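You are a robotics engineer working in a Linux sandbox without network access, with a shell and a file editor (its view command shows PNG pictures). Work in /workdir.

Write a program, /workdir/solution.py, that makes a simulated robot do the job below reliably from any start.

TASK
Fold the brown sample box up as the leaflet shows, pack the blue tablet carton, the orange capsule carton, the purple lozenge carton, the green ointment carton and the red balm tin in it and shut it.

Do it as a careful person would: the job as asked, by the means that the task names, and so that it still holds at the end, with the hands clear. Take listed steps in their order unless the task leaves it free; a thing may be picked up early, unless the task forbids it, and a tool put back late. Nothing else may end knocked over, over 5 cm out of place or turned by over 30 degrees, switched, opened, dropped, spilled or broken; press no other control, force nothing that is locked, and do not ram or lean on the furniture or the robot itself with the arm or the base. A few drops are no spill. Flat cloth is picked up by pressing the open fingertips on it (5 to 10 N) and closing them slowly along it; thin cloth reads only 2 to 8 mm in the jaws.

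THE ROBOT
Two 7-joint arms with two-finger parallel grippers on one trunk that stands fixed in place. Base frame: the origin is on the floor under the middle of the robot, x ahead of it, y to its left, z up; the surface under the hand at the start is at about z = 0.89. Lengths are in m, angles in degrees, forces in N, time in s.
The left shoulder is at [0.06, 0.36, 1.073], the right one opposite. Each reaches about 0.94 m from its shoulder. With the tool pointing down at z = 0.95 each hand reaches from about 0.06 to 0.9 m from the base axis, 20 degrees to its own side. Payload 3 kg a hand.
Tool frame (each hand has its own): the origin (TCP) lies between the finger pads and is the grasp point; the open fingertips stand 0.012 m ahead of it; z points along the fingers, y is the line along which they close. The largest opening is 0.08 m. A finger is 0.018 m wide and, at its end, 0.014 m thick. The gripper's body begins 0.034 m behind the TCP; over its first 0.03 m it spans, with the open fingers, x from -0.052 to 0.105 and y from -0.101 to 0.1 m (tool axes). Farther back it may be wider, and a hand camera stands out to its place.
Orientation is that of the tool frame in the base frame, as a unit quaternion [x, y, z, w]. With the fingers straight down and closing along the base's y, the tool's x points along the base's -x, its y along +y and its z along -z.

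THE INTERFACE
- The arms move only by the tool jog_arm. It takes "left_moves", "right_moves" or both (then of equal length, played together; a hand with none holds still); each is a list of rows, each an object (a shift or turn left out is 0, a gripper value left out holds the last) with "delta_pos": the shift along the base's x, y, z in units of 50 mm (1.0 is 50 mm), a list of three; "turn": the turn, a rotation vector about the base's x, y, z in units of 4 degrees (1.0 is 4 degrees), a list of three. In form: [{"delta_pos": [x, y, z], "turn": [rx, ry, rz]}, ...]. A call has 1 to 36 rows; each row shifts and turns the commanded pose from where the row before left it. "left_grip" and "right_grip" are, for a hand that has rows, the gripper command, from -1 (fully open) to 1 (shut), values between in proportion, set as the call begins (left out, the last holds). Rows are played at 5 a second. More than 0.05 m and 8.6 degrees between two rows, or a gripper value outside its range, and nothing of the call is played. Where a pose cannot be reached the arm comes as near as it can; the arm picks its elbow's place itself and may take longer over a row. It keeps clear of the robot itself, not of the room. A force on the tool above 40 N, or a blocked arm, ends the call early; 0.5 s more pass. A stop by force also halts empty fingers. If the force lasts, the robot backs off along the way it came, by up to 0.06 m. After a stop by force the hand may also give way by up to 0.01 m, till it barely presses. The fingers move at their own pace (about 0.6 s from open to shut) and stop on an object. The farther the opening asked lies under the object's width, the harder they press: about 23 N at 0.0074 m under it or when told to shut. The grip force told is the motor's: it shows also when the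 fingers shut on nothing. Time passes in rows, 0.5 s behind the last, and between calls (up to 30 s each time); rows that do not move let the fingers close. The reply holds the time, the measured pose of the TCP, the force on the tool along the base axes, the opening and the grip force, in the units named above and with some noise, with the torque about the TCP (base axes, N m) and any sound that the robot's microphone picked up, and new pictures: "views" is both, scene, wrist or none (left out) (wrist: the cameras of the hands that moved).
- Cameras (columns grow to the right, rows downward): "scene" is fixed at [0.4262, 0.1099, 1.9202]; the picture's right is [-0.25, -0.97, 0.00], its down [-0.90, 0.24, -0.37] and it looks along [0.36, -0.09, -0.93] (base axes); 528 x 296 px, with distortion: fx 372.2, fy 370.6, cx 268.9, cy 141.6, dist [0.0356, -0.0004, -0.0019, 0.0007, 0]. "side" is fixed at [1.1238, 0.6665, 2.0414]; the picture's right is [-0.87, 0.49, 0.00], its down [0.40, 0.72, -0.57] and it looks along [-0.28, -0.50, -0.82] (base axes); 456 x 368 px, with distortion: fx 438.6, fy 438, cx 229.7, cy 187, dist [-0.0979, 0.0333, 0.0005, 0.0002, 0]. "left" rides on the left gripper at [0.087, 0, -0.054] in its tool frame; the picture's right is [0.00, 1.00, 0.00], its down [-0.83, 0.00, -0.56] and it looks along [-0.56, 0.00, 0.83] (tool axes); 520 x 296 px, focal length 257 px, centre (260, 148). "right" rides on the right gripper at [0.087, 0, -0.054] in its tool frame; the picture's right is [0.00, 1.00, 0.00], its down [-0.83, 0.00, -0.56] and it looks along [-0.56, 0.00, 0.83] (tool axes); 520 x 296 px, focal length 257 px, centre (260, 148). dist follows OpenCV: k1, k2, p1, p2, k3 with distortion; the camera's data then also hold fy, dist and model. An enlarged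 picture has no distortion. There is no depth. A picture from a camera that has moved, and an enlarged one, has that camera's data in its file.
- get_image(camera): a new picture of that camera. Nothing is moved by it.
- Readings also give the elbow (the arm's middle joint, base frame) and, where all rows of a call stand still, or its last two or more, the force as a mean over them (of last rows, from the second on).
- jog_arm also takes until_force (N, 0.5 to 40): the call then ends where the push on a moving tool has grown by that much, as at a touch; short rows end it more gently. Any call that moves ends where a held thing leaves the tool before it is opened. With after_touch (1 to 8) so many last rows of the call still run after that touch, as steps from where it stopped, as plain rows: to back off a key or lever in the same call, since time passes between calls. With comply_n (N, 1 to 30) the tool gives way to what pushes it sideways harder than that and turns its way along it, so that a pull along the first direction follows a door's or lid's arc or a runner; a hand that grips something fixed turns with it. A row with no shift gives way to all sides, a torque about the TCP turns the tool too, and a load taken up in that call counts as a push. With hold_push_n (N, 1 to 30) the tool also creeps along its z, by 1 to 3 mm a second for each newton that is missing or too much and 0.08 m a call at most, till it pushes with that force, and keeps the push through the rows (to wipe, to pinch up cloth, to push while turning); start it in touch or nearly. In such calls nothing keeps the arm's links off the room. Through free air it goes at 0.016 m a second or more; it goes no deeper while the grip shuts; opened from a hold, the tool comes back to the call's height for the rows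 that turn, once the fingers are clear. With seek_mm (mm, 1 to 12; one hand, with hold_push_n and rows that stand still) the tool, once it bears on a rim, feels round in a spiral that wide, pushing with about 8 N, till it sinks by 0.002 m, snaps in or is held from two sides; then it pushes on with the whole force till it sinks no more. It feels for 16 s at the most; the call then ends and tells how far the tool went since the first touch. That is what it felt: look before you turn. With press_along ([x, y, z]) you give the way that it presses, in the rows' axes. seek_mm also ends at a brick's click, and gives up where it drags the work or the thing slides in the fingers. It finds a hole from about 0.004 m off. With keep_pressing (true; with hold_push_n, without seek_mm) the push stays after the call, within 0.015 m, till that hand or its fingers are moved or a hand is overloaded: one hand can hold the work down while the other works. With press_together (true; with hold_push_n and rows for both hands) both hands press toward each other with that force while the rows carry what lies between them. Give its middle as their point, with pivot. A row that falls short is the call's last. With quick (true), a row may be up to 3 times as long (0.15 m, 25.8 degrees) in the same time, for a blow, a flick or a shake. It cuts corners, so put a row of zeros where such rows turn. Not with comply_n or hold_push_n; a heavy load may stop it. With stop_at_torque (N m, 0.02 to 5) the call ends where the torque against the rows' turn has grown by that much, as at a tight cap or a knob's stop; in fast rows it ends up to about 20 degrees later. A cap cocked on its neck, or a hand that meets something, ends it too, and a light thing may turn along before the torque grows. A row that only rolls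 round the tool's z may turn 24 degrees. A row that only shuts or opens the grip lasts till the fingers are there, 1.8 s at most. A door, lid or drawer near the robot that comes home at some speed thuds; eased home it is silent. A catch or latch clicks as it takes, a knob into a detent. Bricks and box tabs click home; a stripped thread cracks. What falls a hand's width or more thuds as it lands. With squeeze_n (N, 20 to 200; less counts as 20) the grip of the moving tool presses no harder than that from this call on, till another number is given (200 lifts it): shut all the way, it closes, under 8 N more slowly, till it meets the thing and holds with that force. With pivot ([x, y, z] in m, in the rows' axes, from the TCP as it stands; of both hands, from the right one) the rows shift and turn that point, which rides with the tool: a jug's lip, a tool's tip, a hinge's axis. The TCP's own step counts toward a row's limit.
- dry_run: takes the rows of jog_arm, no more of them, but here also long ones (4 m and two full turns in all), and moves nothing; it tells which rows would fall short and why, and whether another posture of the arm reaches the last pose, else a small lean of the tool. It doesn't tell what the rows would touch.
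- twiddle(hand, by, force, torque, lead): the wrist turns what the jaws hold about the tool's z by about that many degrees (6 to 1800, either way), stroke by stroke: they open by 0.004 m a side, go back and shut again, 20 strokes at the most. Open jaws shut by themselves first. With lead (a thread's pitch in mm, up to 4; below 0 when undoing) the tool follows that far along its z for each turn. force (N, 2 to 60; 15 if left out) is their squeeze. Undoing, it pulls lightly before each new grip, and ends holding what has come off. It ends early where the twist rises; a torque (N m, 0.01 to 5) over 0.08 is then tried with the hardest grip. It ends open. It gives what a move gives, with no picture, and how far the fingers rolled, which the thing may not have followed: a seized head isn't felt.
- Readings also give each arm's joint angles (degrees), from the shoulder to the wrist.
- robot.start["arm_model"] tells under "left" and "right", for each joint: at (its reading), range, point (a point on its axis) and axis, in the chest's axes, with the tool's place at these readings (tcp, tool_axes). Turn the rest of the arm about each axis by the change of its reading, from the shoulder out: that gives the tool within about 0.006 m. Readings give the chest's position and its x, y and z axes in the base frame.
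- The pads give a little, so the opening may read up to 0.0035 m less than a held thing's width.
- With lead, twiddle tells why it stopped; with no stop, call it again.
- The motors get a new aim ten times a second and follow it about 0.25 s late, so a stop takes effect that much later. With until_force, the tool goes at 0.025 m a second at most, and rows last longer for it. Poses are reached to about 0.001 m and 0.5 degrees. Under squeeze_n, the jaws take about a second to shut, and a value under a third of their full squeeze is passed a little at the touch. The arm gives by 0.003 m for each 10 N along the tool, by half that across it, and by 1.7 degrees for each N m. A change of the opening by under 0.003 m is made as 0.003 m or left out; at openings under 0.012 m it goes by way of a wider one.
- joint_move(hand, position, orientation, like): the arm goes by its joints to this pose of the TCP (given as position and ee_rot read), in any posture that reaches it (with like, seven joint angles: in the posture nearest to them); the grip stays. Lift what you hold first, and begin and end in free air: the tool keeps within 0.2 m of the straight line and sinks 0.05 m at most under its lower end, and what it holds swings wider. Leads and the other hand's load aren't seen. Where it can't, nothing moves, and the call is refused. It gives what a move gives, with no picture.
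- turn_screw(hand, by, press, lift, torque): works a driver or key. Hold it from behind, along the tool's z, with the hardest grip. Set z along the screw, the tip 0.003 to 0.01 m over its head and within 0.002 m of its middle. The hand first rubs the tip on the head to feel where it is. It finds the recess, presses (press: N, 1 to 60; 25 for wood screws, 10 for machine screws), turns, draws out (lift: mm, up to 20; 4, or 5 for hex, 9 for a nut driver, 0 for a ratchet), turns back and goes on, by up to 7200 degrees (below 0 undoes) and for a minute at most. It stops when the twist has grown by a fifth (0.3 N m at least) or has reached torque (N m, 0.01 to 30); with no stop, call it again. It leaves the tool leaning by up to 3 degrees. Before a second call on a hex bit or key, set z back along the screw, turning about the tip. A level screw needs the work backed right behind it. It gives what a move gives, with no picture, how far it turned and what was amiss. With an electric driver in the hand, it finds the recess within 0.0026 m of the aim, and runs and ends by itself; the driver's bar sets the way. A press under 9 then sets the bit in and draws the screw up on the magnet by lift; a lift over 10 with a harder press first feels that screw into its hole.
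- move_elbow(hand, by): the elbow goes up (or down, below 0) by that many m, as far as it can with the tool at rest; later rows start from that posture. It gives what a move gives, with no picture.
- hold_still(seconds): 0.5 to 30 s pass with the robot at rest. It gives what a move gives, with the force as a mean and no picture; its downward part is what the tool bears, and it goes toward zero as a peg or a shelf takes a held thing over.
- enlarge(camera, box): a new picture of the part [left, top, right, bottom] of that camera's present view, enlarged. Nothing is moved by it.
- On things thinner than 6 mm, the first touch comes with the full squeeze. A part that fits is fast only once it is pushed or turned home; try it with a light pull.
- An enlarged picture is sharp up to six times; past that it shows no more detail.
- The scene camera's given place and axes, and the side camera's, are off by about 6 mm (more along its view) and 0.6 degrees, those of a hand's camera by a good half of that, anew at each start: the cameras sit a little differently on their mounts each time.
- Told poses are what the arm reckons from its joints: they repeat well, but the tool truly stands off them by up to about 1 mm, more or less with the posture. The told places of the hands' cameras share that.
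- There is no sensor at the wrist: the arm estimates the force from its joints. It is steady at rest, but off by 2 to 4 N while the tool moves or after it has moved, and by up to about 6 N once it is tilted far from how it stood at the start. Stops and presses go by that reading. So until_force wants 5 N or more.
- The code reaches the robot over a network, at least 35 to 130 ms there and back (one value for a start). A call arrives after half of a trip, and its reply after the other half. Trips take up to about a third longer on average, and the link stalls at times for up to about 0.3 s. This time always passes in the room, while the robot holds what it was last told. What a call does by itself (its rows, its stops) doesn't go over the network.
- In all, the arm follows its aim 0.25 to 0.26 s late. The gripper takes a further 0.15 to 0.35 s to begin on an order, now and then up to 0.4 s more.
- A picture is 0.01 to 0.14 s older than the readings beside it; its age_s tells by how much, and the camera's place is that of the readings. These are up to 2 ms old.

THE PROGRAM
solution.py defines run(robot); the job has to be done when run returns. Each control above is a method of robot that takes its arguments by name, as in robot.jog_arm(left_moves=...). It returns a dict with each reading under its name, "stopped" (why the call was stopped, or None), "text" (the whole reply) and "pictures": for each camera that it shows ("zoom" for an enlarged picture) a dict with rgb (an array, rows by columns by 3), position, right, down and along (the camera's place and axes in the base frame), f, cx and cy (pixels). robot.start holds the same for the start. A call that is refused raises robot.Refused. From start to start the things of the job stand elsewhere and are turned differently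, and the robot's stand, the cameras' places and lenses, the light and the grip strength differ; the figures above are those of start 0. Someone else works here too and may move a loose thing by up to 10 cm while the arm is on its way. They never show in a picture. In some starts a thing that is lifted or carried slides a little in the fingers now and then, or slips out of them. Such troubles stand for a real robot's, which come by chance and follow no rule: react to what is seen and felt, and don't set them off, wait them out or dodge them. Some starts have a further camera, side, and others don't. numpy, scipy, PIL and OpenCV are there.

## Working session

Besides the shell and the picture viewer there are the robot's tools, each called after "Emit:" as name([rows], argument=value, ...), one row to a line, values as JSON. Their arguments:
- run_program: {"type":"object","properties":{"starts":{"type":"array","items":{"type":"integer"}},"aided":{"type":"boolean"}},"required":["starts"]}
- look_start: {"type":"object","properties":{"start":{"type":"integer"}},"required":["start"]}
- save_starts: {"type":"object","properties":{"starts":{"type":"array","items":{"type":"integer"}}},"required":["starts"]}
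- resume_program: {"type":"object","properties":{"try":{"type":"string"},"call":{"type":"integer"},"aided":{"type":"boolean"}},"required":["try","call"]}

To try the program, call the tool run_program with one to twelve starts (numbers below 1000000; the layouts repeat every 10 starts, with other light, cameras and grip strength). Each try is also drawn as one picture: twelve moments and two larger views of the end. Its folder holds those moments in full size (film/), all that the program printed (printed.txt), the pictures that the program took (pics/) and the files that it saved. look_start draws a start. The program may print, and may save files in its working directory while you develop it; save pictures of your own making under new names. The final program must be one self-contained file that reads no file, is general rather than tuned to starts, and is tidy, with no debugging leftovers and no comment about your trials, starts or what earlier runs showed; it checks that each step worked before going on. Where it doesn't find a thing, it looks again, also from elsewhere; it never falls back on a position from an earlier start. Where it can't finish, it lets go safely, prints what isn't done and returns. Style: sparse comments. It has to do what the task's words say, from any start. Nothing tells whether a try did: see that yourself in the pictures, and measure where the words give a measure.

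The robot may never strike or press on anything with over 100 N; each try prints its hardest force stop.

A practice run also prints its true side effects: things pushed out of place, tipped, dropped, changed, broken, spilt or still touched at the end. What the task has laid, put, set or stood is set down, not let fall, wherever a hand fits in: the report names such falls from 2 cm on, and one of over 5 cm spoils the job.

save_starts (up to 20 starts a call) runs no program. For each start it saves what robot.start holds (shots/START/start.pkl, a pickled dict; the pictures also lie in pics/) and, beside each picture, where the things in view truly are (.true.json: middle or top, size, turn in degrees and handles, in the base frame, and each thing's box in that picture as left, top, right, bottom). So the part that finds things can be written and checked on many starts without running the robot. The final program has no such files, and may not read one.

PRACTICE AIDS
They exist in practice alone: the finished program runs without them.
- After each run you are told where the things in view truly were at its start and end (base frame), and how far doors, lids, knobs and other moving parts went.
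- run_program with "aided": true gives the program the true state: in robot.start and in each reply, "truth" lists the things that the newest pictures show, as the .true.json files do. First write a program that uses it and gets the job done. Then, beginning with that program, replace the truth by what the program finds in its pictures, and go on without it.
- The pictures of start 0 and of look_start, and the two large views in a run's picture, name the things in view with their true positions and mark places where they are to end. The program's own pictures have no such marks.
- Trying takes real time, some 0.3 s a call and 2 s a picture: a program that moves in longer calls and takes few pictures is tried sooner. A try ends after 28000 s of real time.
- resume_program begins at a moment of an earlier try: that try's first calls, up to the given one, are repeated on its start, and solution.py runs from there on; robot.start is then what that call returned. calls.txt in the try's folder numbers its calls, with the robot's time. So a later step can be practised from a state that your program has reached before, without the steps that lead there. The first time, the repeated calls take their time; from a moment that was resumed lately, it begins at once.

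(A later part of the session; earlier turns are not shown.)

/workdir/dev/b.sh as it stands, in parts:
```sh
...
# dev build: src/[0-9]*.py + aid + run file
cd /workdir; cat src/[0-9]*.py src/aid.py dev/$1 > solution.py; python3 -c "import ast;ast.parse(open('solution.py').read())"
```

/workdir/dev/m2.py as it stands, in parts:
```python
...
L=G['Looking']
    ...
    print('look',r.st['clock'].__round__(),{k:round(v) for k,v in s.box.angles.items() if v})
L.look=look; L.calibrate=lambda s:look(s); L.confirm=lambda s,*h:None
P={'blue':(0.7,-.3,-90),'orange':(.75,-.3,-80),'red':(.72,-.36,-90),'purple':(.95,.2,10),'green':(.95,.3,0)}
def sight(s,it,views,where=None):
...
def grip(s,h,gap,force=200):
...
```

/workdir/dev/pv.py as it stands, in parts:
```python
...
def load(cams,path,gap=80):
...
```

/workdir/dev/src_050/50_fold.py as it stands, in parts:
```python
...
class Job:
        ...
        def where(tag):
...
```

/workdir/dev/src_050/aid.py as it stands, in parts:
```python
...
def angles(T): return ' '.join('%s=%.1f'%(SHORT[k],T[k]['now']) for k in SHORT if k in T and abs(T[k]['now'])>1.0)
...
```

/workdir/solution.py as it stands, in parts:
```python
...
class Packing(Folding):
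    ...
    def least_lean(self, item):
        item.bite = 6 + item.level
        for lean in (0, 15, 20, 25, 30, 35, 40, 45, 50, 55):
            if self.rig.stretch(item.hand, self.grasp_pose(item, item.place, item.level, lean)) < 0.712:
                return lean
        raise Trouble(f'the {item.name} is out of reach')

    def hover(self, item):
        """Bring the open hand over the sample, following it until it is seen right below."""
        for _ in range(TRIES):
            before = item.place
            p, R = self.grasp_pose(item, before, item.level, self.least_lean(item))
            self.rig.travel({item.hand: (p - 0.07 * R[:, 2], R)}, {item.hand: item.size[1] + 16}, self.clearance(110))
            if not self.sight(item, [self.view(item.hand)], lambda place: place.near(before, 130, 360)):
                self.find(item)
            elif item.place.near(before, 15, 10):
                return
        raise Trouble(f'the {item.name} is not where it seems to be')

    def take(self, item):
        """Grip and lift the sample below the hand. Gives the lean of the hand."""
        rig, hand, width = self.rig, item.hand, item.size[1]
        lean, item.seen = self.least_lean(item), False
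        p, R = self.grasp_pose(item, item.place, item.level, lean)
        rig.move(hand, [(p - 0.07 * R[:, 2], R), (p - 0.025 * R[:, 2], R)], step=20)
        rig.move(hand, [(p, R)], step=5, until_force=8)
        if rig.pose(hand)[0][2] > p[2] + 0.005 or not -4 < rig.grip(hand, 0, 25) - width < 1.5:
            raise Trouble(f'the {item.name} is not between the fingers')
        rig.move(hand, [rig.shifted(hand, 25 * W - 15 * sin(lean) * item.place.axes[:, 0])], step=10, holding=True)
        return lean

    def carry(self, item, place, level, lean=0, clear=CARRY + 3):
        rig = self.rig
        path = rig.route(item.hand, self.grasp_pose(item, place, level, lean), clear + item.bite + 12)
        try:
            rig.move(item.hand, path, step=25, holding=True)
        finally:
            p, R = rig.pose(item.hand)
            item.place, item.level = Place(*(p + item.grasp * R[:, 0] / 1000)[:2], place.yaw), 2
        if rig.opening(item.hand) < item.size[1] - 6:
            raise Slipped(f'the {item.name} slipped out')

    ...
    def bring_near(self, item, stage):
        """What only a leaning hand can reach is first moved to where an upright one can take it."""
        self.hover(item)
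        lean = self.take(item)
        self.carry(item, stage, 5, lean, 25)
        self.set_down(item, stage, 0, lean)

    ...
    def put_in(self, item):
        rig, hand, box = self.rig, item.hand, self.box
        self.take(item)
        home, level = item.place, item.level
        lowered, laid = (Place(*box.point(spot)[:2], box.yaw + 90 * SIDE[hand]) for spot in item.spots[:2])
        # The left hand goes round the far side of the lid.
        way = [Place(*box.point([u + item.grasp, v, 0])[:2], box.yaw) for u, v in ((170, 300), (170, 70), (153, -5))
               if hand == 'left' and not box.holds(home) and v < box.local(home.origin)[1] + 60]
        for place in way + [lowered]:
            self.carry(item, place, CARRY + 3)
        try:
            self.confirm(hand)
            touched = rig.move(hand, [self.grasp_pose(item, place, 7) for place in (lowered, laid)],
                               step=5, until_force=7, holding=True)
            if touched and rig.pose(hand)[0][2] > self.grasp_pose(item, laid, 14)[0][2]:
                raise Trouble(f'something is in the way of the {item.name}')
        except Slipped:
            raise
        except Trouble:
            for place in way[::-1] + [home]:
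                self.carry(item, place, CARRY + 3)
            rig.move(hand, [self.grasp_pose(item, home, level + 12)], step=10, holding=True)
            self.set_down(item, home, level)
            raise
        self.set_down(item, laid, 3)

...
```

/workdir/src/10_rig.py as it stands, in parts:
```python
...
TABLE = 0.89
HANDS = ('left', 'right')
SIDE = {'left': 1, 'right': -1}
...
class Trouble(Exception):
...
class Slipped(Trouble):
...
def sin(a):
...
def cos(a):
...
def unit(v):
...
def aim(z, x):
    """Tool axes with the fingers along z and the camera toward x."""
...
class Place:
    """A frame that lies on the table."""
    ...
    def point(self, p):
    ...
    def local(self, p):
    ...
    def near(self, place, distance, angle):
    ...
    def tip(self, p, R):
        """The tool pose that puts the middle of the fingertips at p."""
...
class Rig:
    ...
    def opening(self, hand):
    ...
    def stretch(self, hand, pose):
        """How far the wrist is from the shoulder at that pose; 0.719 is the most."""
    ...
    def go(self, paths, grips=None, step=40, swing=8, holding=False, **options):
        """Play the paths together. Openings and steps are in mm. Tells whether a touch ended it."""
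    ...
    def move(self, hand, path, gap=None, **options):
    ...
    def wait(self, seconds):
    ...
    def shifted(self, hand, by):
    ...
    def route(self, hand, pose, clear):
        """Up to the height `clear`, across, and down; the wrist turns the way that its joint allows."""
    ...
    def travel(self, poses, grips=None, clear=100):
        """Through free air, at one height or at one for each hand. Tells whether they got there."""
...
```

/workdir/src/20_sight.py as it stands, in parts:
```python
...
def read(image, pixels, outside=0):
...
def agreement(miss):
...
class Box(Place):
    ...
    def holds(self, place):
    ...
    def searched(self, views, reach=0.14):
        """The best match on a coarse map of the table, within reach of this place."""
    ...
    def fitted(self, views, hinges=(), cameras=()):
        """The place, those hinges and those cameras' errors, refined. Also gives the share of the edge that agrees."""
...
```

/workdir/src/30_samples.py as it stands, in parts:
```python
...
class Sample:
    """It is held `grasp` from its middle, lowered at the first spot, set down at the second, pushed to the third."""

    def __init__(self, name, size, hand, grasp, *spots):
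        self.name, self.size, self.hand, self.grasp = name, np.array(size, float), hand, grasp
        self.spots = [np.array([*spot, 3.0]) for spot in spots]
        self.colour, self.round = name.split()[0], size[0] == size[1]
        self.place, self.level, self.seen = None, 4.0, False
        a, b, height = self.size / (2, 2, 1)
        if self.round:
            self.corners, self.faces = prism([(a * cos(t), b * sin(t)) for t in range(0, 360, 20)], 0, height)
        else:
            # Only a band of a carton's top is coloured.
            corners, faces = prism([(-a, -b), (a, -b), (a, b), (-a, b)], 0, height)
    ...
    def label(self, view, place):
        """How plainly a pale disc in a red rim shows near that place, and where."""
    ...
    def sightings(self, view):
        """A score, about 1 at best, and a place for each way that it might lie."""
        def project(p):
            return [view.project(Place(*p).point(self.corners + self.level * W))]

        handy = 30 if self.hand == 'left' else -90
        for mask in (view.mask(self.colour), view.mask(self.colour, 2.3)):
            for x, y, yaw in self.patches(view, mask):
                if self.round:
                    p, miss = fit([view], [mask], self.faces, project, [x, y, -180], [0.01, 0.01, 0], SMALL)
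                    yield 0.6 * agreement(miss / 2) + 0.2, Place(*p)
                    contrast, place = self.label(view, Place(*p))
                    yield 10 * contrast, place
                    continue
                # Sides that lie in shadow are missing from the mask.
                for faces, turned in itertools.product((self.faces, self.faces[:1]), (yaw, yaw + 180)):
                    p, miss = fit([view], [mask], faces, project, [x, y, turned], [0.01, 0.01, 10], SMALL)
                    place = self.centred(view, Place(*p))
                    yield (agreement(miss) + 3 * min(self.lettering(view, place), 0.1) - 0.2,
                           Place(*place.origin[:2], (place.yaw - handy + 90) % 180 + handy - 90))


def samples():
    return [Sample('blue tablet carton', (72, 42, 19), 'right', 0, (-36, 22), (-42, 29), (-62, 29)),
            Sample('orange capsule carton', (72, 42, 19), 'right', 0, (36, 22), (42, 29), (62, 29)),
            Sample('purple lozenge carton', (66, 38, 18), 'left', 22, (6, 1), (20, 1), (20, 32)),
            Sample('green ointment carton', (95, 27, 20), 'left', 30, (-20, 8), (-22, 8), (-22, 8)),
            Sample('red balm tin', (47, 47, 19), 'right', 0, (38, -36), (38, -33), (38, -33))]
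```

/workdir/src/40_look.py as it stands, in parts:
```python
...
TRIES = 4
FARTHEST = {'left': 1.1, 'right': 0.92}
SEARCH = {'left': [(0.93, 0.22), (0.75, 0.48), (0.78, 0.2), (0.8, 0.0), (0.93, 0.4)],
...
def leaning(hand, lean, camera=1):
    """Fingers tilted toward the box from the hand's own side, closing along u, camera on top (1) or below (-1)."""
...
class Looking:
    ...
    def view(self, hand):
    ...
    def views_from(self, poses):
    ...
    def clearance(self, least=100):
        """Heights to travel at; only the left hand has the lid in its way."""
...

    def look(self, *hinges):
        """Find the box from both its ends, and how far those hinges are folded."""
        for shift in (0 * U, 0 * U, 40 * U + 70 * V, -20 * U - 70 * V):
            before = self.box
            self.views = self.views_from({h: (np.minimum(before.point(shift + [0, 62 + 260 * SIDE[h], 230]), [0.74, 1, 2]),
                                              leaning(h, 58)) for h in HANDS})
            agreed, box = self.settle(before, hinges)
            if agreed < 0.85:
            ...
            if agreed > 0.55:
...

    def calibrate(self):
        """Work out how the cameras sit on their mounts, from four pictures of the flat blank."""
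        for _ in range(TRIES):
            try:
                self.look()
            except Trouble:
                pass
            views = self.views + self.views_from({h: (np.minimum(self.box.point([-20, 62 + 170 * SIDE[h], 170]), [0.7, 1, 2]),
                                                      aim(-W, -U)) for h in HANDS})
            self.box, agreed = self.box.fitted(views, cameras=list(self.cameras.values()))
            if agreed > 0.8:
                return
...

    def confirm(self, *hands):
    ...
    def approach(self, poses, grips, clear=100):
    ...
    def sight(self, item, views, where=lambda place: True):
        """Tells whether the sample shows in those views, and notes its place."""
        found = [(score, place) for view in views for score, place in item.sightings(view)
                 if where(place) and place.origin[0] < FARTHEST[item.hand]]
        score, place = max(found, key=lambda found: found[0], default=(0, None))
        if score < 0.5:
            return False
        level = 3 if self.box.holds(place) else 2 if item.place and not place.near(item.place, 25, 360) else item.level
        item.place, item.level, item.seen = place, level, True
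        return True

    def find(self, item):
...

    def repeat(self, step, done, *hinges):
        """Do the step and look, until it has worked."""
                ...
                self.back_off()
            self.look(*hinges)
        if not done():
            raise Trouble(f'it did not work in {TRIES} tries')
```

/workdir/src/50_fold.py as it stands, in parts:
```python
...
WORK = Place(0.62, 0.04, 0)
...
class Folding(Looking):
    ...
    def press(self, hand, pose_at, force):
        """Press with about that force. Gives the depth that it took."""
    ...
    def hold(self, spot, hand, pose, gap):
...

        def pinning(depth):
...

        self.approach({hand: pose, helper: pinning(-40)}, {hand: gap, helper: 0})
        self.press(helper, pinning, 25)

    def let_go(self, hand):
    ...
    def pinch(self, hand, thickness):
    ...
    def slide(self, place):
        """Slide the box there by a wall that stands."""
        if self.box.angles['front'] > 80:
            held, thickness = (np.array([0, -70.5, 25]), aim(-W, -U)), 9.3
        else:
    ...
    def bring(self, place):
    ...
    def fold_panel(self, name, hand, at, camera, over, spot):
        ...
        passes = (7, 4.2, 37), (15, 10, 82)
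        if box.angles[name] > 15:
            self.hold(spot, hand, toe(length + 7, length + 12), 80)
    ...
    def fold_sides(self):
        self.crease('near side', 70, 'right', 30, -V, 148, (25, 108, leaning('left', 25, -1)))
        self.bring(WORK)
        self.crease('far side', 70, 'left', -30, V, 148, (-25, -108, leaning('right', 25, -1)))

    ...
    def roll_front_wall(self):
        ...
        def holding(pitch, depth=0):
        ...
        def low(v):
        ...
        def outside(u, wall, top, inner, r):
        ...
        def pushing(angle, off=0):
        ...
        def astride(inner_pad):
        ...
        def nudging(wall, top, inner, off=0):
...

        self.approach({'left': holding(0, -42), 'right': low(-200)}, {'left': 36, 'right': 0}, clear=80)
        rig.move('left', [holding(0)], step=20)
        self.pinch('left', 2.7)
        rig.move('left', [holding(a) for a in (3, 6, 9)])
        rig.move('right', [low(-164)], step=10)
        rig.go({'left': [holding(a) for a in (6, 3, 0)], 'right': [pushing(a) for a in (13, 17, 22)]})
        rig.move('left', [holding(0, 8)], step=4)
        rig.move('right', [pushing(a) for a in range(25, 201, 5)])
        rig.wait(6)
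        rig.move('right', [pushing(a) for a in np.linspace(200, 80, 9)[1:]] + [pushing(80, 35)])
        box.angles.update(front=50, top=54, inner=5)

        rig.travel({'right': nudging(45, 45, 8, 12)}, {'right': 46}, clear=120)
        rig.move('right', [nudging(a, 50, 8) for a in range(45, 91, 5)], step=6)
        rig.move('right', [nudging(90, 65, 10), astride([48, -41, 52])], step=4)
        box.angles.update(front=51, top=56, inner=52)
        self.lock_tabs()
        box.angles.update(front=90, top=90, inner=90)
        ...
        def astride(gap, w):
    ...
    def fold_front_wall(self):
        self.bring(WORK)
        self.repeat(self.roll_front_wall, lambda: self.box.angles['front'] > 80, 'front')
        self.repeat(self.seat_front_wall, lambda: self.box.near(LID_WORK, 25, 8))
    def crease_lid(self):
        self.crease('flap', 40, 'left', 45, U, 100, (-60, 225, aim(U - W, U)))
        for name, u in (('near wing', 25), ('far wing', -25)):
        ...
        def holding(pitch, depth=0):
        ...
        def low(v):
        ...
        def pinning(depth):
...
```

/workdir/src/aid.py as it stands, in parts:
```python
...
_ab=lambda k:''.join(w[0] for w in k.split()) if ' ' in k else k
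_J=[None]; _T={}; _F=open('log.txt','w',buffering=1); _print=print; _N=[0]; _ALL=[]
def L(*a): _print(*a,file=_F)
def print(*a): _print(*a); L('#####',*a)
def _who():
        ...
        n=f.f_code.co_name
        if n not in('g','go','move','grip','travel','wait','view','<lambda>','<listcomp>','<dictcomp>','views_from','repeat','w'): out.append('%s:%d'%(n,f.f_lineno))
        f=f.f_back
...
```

```bash
cd /workdir; cp -r src dev/src_051; python3 - <<'EOF'
def sub(p,pairs):
    s=open(p).read()
    for a,b in pairs:
        assert s.count(a)==1,(p,a,s.count(a))
        s=s.replace(a,b)
    open(p,'w').write(s)
sub('src/30_samples.py',[
('''                    yield 0.6 * agreement(miss / 2) + 0.2, Place(*p)
                    contrast, place = self.label(view, Place(*p))
                    yield 10 * contrast, place
''','''                    contrast, place = self.label(view, Place(*p))
                    yield 0.2 + 0.5 * agreement(miss / 2) + 5 * contrast, place if contrast > 0.04 else Place(*p)
'''),
('''    """It is held `grasp` from its middle, lowered at the first spot, set down at the second, pushed to the third."""

    def __init__(self, name, size, hand, grasp, *spots):
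        self.name, self.size, self.hand, self.grasp = name, np.array(size, float), hand, grasp
''','''    """It is held `grasp` from its middle, lowered at the first spot, set down at the second, pushed to the third."""

    def __init__(self, name, size, hand, grasp, slack, *spots):
        self.name, self.size, self.hand, self.grasp, self.slack = name, np.array(size, float), hand, grasp, slack
'''),
('''    return [Sample('blue tablet carton', (72, 42, 19), 'right', 0, (-36, 22), (-42, 29), (-62, 29)),
            Sample('orange capsule carton', (72, 42, 19), 'right', 0, (36, 22), (42, 29), (62, 29)),
            Sample('purple lozenge carton', (66, 38, 18), 'left', 22, (6, 1), (20, 1), (20, 32)),
            Sample('green ointment carton', (95, 27, 20), 'left', 30, (-20, 8), (-22, 8), (-22, 8)),
            Sample('red balm tin', (47, 47, 19), 'right', 0, (38, -36), (38, -33), (38, -33))]''',
'''    return [Sample('blue tablet carton', (72, 42, 19), 'right', 0, (5, 6), (-36, 18), (-42, 20), (-62, 30)),
            Sample('orange capsule carton', (72, 42, 19), 'right', 0, (5, 6), (36, 18), (42, 20), (62, 30)),
            Sample('purple lozenge carton', (66, 38, 18), 'left', 22, (6, 7), (6, 1), (20, 1), (20, 32)),
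            Sample('green ointment carton', (95, 27, 20), 'left', 30, (8, 17), (-20, 8), (-22, 8), (-22, 8)),
            Sample('red balm tin', (47, 47, 19), 'right', 0, (20, 6), (38, -36), (38, -33), (38, -33))]'''),
])
sub('src/40_look.py',[
('''FARTHEST =''','''SHIFTS = 0 * U, 0 * U, 40 * U + 70 * V, -20 * U - 70 * V
FARTHEST ='''),
('''    def look(self, *hinges):
        """Find the box from both its ends, and how far those hinges are folded."""
        for shift in (0 * U, 0 * U, 40 * U + 70 * V, -20 * U - 70 * V):
            before = self.box
            self.views = self.views_from({h: (np.minimum(before.point(shift + [0, 62 + 260 * SIDE[h], 230]), [0.74, 1, 2]),
                                              leaning(h, 58)) for h in HANDS})
''','''    def survey(self, shift):
        self.views = self.views_from({h: (np.minimum(self.box.point(shift + [0, 62 + 260 * SIDE[h], 230]), [0.74, 1, 2]),
                                          leaning(h, 58)) for h in HANDS})

    def look(self, *hinges):
        """Find the box from both its ends, and how far those hinges are folded."""
        for shift in SHIFTS:
            before = self.box
            self.survey(shift)
'''),
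('''        for _ in range(TRIES):
            try:
                self.look()
            except Trouble:
                pass
            views = self.views + self.views_from({h: (np.minimum(self.box.point([-20, 62 + 170 * SIDE[h], 170]), [0.7, 1, 2]),
                                                      aim(-W, -U)) for h in HANDS})
            self.box, agreed = self.box.fitted(views, cameras=list(self.cameras.values()))
''','''        for shift in SHIFTS:
            self.survey(shift)
            self.box, _ = self.box.searched(self.views).fitted(self.views)
            close = self.views_from({h: (np.minimum(self.box.point([-20, 62 + 170 * SIDE[h], 170]), [0.7, 1, 2]),
                                         aim(-W, -U)) for h in HANDS})
            self.box, agreed = self.box.fitted(self.views + close, cameras=list(self.cameras.values()))
'''),
('''        found = [(score, place) for view in views for score, place in item.sightings(view)
                 if where(place) and place.origin[0] < FARTHEST[item.hand]]
        score, place = max(found, key=lambda found: found[0], default=(0, None))
        if score < 0.5:
            return False
''','''        found = [(score, place) for view in views for score, place in item.sightings(view)
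                 if score > 0.5 and where(place) and place.origin[0] < FARTHEST[item.hand]]
        if not found:
            return False
        # In the box, a neighbour's white stripe can pass for its own.
        packed = item.place and self.box.holds(item.place)
        _, place = max(found, key=lambda found: found[0] + (0.15 if packed and found[1].near(item.place, 8, 360) else 0))
'''),
])
sub('src/50_fold.py',[
('''        self.approach({hand: pose, helper: pinning(-40)}, {hand: gap, helper: 0})
        self.press(helper, pinning, 25)
''','''        waiting = np.maximum(pose[0], [-1, -1, TABLE + 0.1]), pose[1]
        self.approach({hand: waiting, helper: pinning(-40)}, {hand: gap, helper: 70})
        self.press(helper, pinning, 25)
        self.rig.move(hand, [pose])
'''),
("if self.box.angles['front'] > 80:\n            held","if self.box.angles['front'] > 70:\n            held"),
("lambda: self.box.angles['front'] > 80, 'front')","lambda: self.box.angles['front'] > 70, 'front')"),
("if box.angles[name] > 15:","if box.angles[name] > 18:"),
("'right', 30, -V, 148","'right', 12, -V, 148"),
("'left', -30, V, 148","'left', -12, V, 148"),
("(-60, 225, aim(U - W, U))","(-60, 195, aim(U - W, U))"),
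('''        self.approach({'left': holding(0, -42), 'right': low(-200)}, {'left': 36, 'right': 0}, clear=80)
        rig.move('left', [holding(0)], step=20)
        self.pinch('left', 2.7)
        rig.move('left', [holding(a) for a in (3, 6, 9)])
        rig.move('right', [low(-164)], step=10)
        rig.go({'left': [holding(a) for a in (6, 3, 0)], 'right': [pushing(a) for a in (13, 17, 22)]})
        rig.move('left', [holding(0, 8)], step=4)
        rig.move('right', [pushing(a) for a in range(25, 201, 5)])
        rig.wait(6)
        rig.move('right', [pushing(a) for a in np.linspace(200, 80, 9)[1:]] + [pushing(80, 35)])
        box.angles.update(front=50, top=54, inner=5)

        rig.travel({'right': nudging(45, 45, 8, 12)}, {'right': 46}, clear=120)
        rig.move('right', [nudging(a, 50, 8) for a in range(45, 91, 5)], step=6)
        rig.move('right', [nudging(90, 65, 10), astride([48, -41, 52])], step=4)
        box.angles.update(front=51, top=56, inner=52)
''','''        def propping(wall, tilt=40):
            """The outer fingertip behind the wall, the inner one raised over its rolled edge."""
            p, back = outside(48, wall, 0, 0, -16)
            R = aim(-sin(tilt) * -V - cos(tilt) * W, -U)
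            return box.tip(p + 3 * back + 20.5 * (cos(tilt) * V + sin(tilt) * W), R)

        self.approach({'left': holding(0, -42), 'right': low(-200)}, {'left': 36, 'right': 0}, clear=80)
        rig.move('left', [holding(0)], step=20)
        self.pinch('left', 2.7)
        if box.angles['front'] < 25:
            rig.move('left', [holding(a) for a in (3, 6, 9)])
            rig.move('right', [low(-164)], step=10)
            rig.go({'left': [holding(a) for a in (6, 3, 0)], 'right': [pushing(a) for a in (13, 17, 22)]})
        rig.move('left', [holding(0, 8)], step=4)
        if box.angles['inner'] < 25:
            rig.move('right', [pushing(a) for a in range(25, 201, 5)])
            box.angles.update(front=50, top=54, inner=5)
            rig.wait(6)
            rig.move('right', [pushing(a) for a in np.linspace(200, 80, 9)[1:]] + [pushing(80, 35)])
            rig.travel({'right': nudging(45, 45, 8, 12)}, {'right': 46}, clear=120)
            rig.move('right', [nudging(a, 50, 8) for a in range(45, 91, 5)], step=6)
            rig.move('right', [nudging(90, 65, 10), astride([48, -41, 52])], step=4)
        else:
            rig.travel({'right': propping(25)}, {'right': 41}, clear=120)
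            rig.move('right', [propping(a) for a in range(30, 91, 5)] + [propping(90, a) for a in range(35, -1, -5)])
        box.angles.update(front=51, top=56, inner=52)
'''),
])
s=open('src/50_fold.py').read().replace("aim(-sin(tilt) * -V - cos(tilt) * W, -U)","aim(sin(tilt) * V - cos(tilt) * W, -U)"); open('src/50_fold.py','w').write(s)
EOF
cat > src/60_pack.py <<'EOF'


# ------------------------------------------------------------------ packing

STAGES = {'purple': (0.74, 0.52), 'green': (0.74, 0.43)}
STAGE = 0.78, -0.115
CARRY = 59


class Packing(Folding):
    def __init__(self, robot):
        super().__init__(robot)
        self.samples = samples()

    def grasp_pose(self, item, place, level, lean=0):
        z = sin(lean) * U - cos(lean) * W
        return place.tip(np.array([-item.grasp, 0, level + item.bite + 8 * abs(sin(lean))]), aim(z, U))

    def least_lean(self, item):
        item.bite = 6 + item.level
        for lean in (0, 15, -15, 20, -20, 25, 30, 35, 40, 45, 50, 55):
            if self.rig.stretch(item.hand, self.grasp_pose(item, item.place, item.level, lean)) < 0.712:
                return lean
        raise Trouble(f'the {item.name} is out of reach')

    def hover(self, item):
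        """Bring the open hand over the sample, following it until it is seen right below."""
        for _ in range(4):
            before = item.place
            p, R = self.grasp_pose(item, before, item.level, self.least_lean(item))
            pose = p + R @ [item.grasp / 1000, 0, -0.07], R
            self.rig.travel({item.hand: pose}, {item.hand: item.size[1] + 16}, self.clearance(110))
            if not self.sight(item, [self.view(item.hand)], lambda place: place.near(before, 130, 360)):
                self.find(item)
            if item.place.near(before, 15, 10):
                return
        raise Trouble(f'the {item.name} is not where it seems to be')

    def take(self, item):
        """Grip and lift the sample. Gives the lean of the hand."""
        rig, hand, width = self.rig, item.hand, item.size[1]
        lean, item.seen = self.least_lean(item), False
        p, R = self.grasp_pose(item, item.place, item.level, lean)
        above = p - 0.07 * R[:, 2], R
        if rig.goal[hand][0][2] > TABLE + 0.15:
            rig.travel({hand: above}, clear=self.clearance(110))
        rig.move(hand, [above, (p - 0.025 * R[:, 2], R)], width + (10 if self.box.holds(item.place) else 16), step=20)
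        rig.move(hand, [(p, R)], step=5, until_force=8)
        if rig.pose(hand)[0][2] > p[2] + 0.005 or not -4 < rig.grip(hand, 0, 25) - width < 1.5:
            raise Trouble(f'the {item.name} is not between the fingers')
        rig.move(hand, [rig.shifted(hand, 25 * W - 15 * sin(lean) * item.place.axes[:, 0])], step=10, holding=True)
        return lean

    def carry(self, item, place, level=CARRY, lean=0, clear=CARRY):
        rig = self.rig
        path = rig.route(item.hand, self.grasp_pose(item, place, level, lean), clear + item.bite + 12)
        try:
            rig.move(item.hand, path, step=25, holding=True)
        finally:
            p, R = rig.pose(item.hand)
            item.place = Place(*(p + item.grasp * R[:, 0] / 1000)[:2], place.yaw)
            item.level = 3 if self.box.holds(item.place) else 2
        if rig.opening(item.hand) < item.size[1] - 6:
            raise Slipped(f'the {item.name} slipped out')

    def set_down(self, item, place, level, lean=0):
        rig, hand = self.rig, item.hand
        rig.move(hand, [self.grasp_pose(item, place, level - 6, lean)], step=2, until_force=5, holding=True)
        rig.grip(hand, item.size[1] + 5)
        item.place, item.level = place, level
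        rig.move(hand, [rig.shifted(hand, 28 * W)], step=10)

    def stage(self, item):
        return Place(*STAGES.get(item.colour, STAGE), 0 if item.hand == 'left' else item.place.yaw)

    def bring_near(self, item):
        """What only a leaning hand can reach is first moved to where an upright one can take it."""
        lean, stage = self.take(item), self.stage(item)
        self.carry(item, stage, 5, lean, 25)
        self.set_down(item, stage, 0, lean)

    def lay_out(self):
        """Find the samples, and fetch those that the raised lid would put out of reach."""
        self.calibrate()
        views = []
        for item in sorted(self.samples, key=lambda item: item.hand, reverse=True):
            if not self.sight(item, views, lambda place: place.origin[1] * SIDE[item.hand] > 0):
                views = self.find(item)
        for item in self.samples:
            if item.hand == 'left' and self.least_lean(item):
                self.repeat(lambda: (self.hover(item), self.bring_near(item)),
                            lambda: item.place.near(self.stage(item), 30, 360), look=False)
        self.look()

    def put_in(self, item):
        rig, hand, box = self.rig, item.hand, self.box
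        self.take(item)
        home, level = item.place, item.level
        lowered, laid = (Place(*box.point(spot)[:2], box.yaw + 90 * SIDE[hand]) for spot in item.spots[:2])
        # The left hand goes round the far side of the lid.
        way = [Place(*box.point([u + item.grasp, v, 0])[:2], box.yaw) for u, v in ((170, 300), (170, 70), (153, -5))
               if hand == 'left' and not box.holds(home) and v < box.local(home.origin)[1] + 60]
        for place in way + [lowered]:
            self.carry(item, place)
        try:
            self.confirm(hand)
            touched = rig.move(hand, [self.grasp_pose(item, place, 7) for place in (lowered, laid)],
                               step=5, until_force=7, holding=True)
            if touched and rig.pose(hand)[0][2] > self.grasp_pose(item, laid, 14)[0][2]:
                raise Trouble(f'something is in the way of the {item.name}')
        except Slipped:
            raise
        except Trouble:
            for place in way[::-1] + [home]:
                self.carry(item, place)
            rig.move(hand, [self.grasp_pose(item, home, level + 12)], step=10, holding=True)
            self.set_down(item, home, level)
            raise
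        self.set_down(item, laid, 3)

    def push(self, item, start, end):
        rig, hand, box = self.rig, item.hand, self.box
        way = unit(end - start)
        reach = (item.size[1] / 2 + 12) * abs(way[0]) + (item.size[0] / 2 + 9) * abs(way[1])
        R = aim(-W, SIDE[hand] * V)
        behind = start - (reach + 6) * way
        item.place, item.seen = Place(*box.point(end)[:2], item.place.yaw), False
        rig.travel({hand: box.tip(behind + 35 * W, R)}, {hand: 0}, clear=0)
        rig.move(hand, [box.tip(behind + 6 * W, R), box.tip(end - reach * way + 6 * W, R),
                        box.tip(end - (reach + 5) * way + 6 * W, R)], step=4, until_force=7)
        rig.move(hand, [rig.shifted(hand, 28 * W)], step=10)

    def lies(self, item, low, high):
        """Whether it lies square in the box with its middle between those spots."""
        p = self.box.local(item.place.origin)[:2]
        square = item.round or abs((item.place.yaw - self.box.yaw) % 180 - 90) < 12
        return square and all(p > np.minimum(low, high)[:2] - item.slack) and all(p < np.maximum(low, high)[:2] + item.slack)

    def stow(self, item):
        _, laid, end = item.spots
        self.hover(item)
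        if not self.lies(item, laid - (end[1] > laid[1] > 10) * 15 * V, end):
            if self.least_lean(item):
                self.bring_near(item)
                self.hover(item)
            self.put_in(item)
            self.hover(item)
        for axis in (V, U):
            start = self.box.local(item.place.origin) + 3 * W
            if self.box.holds(item.place) and (end - start) @ axis * np.sign((end - laid) @ axis) > 2.5:
                self.push(item, start, start + axis * (end - start))
        self.rig.move(item.hand, [self.rig.shifted(item.hand, 70 * W)], step=20)

    def stowed(self, item):
        return (item.seen or self.sight(item, self.views[1:], self.box.holds)) and self.lies(item, item.spots[2], item.spots[2])

    def pack(self):
        """Each in turn, and then all once more to see that they still lie there."""
        for item in self.samples * 2:
            self.bring(WORK)
            item.seen = not self.box.holds(item.place)
            try:
                self.repeat(lambda: self.stow(item), lambda: self.stowed(item))
            except Trouble:
                if not (item.seen and self.box.holds(item.place)):
                    raise Trouble(f'the {item.name} is not in the box')
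EOF
python3 - <<'EOF'
p='/workdir/src/40_look.py'; s=open(p).read()
s=s.replace("def repeat(self, step, done, *hinges):","def repeat(self, step, done, *hinges, look=True):").replace("            self.look(*hinges)\n        if not done","            if look:\n                self.look(*hinges)\n        if not done")
open(p,'w').write(s)
EOF
sed -n '/def route/,/return path/p' src/10_rig.py | head -3; sed -i "s/L.look=look;/L.look=look; /" dev/m2.py; sed -i "s/'red':(.72,-.36,-90)/'red':(.87,-.32,-180)/" dev/m2.py; python3 dev/m2.py | cut -c1-60 | tail -8
```

```text
    def route(self, hand, pose, clear):
        """Up to the height `clear`, across, and down; the wrist turns the way that its joint allows."""
        def split(R):
look 664 {'front': 90, 'top': 90, 'inner': 90, 'back': 40, '
look 712 {'front': 90, 'top': 90, 'inner': 90, 'back': 40, '
look 767 {'front': 90, 'top': 90, 'inner': 90, 'back': 40, '
look 814 {'front': 90, 'top': 90, 'inner': 90, 'back': 40, '
look 858 {'front': 90, 'top': 90, 'inner': 90, 'back': 40, '
look 923 {'front': 90, 'top': 90, 'inner': 90, 'back': 88, '
The box is folded, packed and shut.
922.9999999999999
```

```bash
cd /workdir; cat > dev/sub.py <<'EOF'
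def sub(p,pairs):
    s=open(p).read()
    for a,b in pairs:
        assert s.count(a)==1,(p,a,s.count(a))
        s=s.replace(a,b)
    open(p,'w').write(s)
EOF
python3 - <<'EOF'
exec(open('dev/sub.py').read())
sub('src/30_samples.py',[("[x, y, -180]","[x, y, self.place.yaw if self.place else handy]"),
("(-36, 18), (-42, 20)","(-36, 18), (-42, 18)"),("(36, 18), (42, 20)","(36, 18), (42, 18)")])
sub('src/60_pack.py',[
("laid - (end[1] > laid[1] > 10) * 15 * V, end","laid, end"),
("item.seen = not self.box.holds(item.place)","item.seen = False"),
('''        above = p - 0.07 * R[:, 2], R
        if rig.goal[hand][0][2] > TABLE + 0.15:
            rig.travel({hand: above}, clear=self.clearance(110))
        rig.move(hand, [above, (p - 0.025 * R[:, 2], R)], width + (10 if self.box.holds(item.place) else 16), step=20)
''','''        gap = width + (10 if self.box.holds(item.place) else 16)
        rig.move(hand, [(p - back * R[:, 2], R) for back in (0.07, 0.025)], gap, step=20)
'''),
('''        for _ in range(4):
            before = item.place
            p, R = self.grasp_pose(item, before, item.level, self.least_lean(item))
''','''        there = False
        for _ in range(5):
            lean, before = self.least_lean(item), item.place
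            p, R = self.grasp_pose(item, before, item.level, lean)
'''),
('''                self.find(item)
            if item.place.near(before, 15, 10):
                return
''','''                if there:
                    return
                self.find(item)
                there = item.place.near(before, 15, 10)
            elif item.place.near(before, 15, 10):
                return
'''),
('''                return lean
        raise Trouble(f'the {item.name} is out''','''                return lean
            if item.round:
                item.place = Place(*item.place.origin[:2], -180)
        raise Trouble(f'the {item.name} is out'''),
])
sub('src/50_fold.py',[
('''        def propping(wall, tilt=40):
            """The outer fingertip behind the wall, the inner one raised over its rolled edge."""
            p, back = outside(48, wall, 0, 0, -16)
            R = aim(sin(tilt) * V - cos(tilt) * W, -U)
            return box.tip(p + 3 * back + 20.5 * (cos(tilt) * V + sin(tilt) * W), R)
''','''        def propping(wall, tilt, gap, off=0):
            """The outer fingertip behind the wall, the inner one raised over its rolled edge."""
            p, back = outside(48, wall, 0, 0, -16)
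            R = aim(sin(tilt) * V - cos(tilt) * W, -U)
            return box.tip(p + 3 * back - off * V + gap / 2 * (cos(tilt) * V + sin(tilt) * W), R)
'''),
('''            rig.travel({'right': propping(25)}, {'right': 41}, clear=120)
            rig.move('right', [propping(a) for a in range(30, 91, 5)] + [propping(90, a) for a in range(35, -1, -5)])
''','''            rig.travel({'right': propping(45, 35, 64, 16)}, {'right': 64}, clear=120)
            rig.move('right', [propping(a, 35, 64) for a in range(45, 91, 5)], step=6)
            rig.move('right', [propping(90, 35, 41)] * 2 + [propping(90, a, 41) for a in range(30, -1, -5)], 41)
'''),
])
sub('src/aid.py',[
('''            L(t)
''','''            if n=='jog_arm' and PROBE:
                a,b=(np.array(o[h+'_position']) for h in HANDS)
                if max(a[2],b[2])<1.03 and np.linalg.norm(a-b)<0.22:
                    for d in (-box.axes[:,1],unit((b-a)*[1,1,0])):
                        x=s._r.dry_run(left_moves=[{'delta_pos':(d*0.08).tolist()}]*7)['text']; _N[0]+=1
                        m=re.search(r'row (\\d+): the arm would meet',x); t+=' M%s'%(int(m.group(1))*4-4 if m else '+')
            L(t)
'''),
("_J=[None];","PROBE=False; _J=[None];"),
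("if n not in('g',","if n not in('g','survey',"),
])
EOF
cat > dev/r5.py <<'EOF'
TRIES=3; PROBE=True
_lock=Folding.lock_tabs
def _l(s):
    if s.rig.robot.start['left_position'][0]*1e4%10<2.5 and not hasattr(s,'_ab'):
        s._ab=1; rig=s.rig
        def astride(gap, w): return s.box.tip(np.array([48, gap / 2 - 77, w]), aim(-W, -U))
        rig.move('right', [astride(41, 32)], 41, step=4, squeeze_n=200)
        for gap, w in ((40, 24), (36, 16), (33, 10.5), (29, 7), (23, 7), (16,7)): rig.move('right', [astride(gap, w)] * 2, gap)
        rig.wait(3)
        raise Trouble('FORCED abort of the lock')
    _lock(s)
Folding.lock_tabs=_l
EOF
python3 dev/m2.py | cut -c1-60 | tail -2; dev/b.sh r5.py; python3 -c "
import pickle
for i in range(10):
    s=pickle.load(open(f'/workdir/shots/{i}/start.pkl','rb')); print(i,s['left_position'],s['left_position'][0]*1e4%10)"
```

```text
The box is folded, packed and shut.
922.9999999999999
0 [0.5399, 0.2297, 1.2064] 9.00000000000091
1 [0.6247, 0.1474, 1.1262] 7.0
2 [0.6238, 0.1505, 1.1263] 8.0
3 [0.6126, 0.1901, 1.1527] 6.0
4 [0.4952, 0.1437, 1.1861] 2.0
5 [0.3905, 0.619, 1.1486] 5.0
6 [0.6435, 0.2133, 1.1269] 5.0
7 [0.6572, 0.1768, 1.1927] 2.0
8 [0.5557, 0.2032, 1.147] 7.0
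9 [0.5258, 0.1909, 1.1542] 8.0
```

```bash
cd /workdir; ls; ls src dev; wc -l src/*.py solution.py
```

```text
dev
pics
runs
shots
solution.py
src
start0
view
dev:
50_fold_035.py
b.sh
e1.py
e2.py
e3.py
e4.py
e5.py
e6.py
e7.py
e8.py
kin.py
lg.sh
lib.py
looks.py
m2.py
mk.sh
mock.py
mont.py
ortho.py
pn.py
posture.py
pr.sh
pv.py
r1.py
r2.py
r3.py
r4.py
r5.py
reach.py
sheet.py
src_050
src_051
sub.py
t1.py
t2.py
t3.py
t4.py
t5.py
t6.py
t7.py

src:
10_rig.py
20_sight.py
30_samples.py
40_look.py
50_fold.py
60_pack.py
70_run.py
aid.py
   197 src/10_rig.py
   254 src/20_sight.py
    99 src/30_samples.py
   139 src/40_look.py
   376 src/50_fold.py
   170 src/60_pack.py
    15 src/70_run.py
    77 src/aid.py
  1339 solution.py
  2666 total
```

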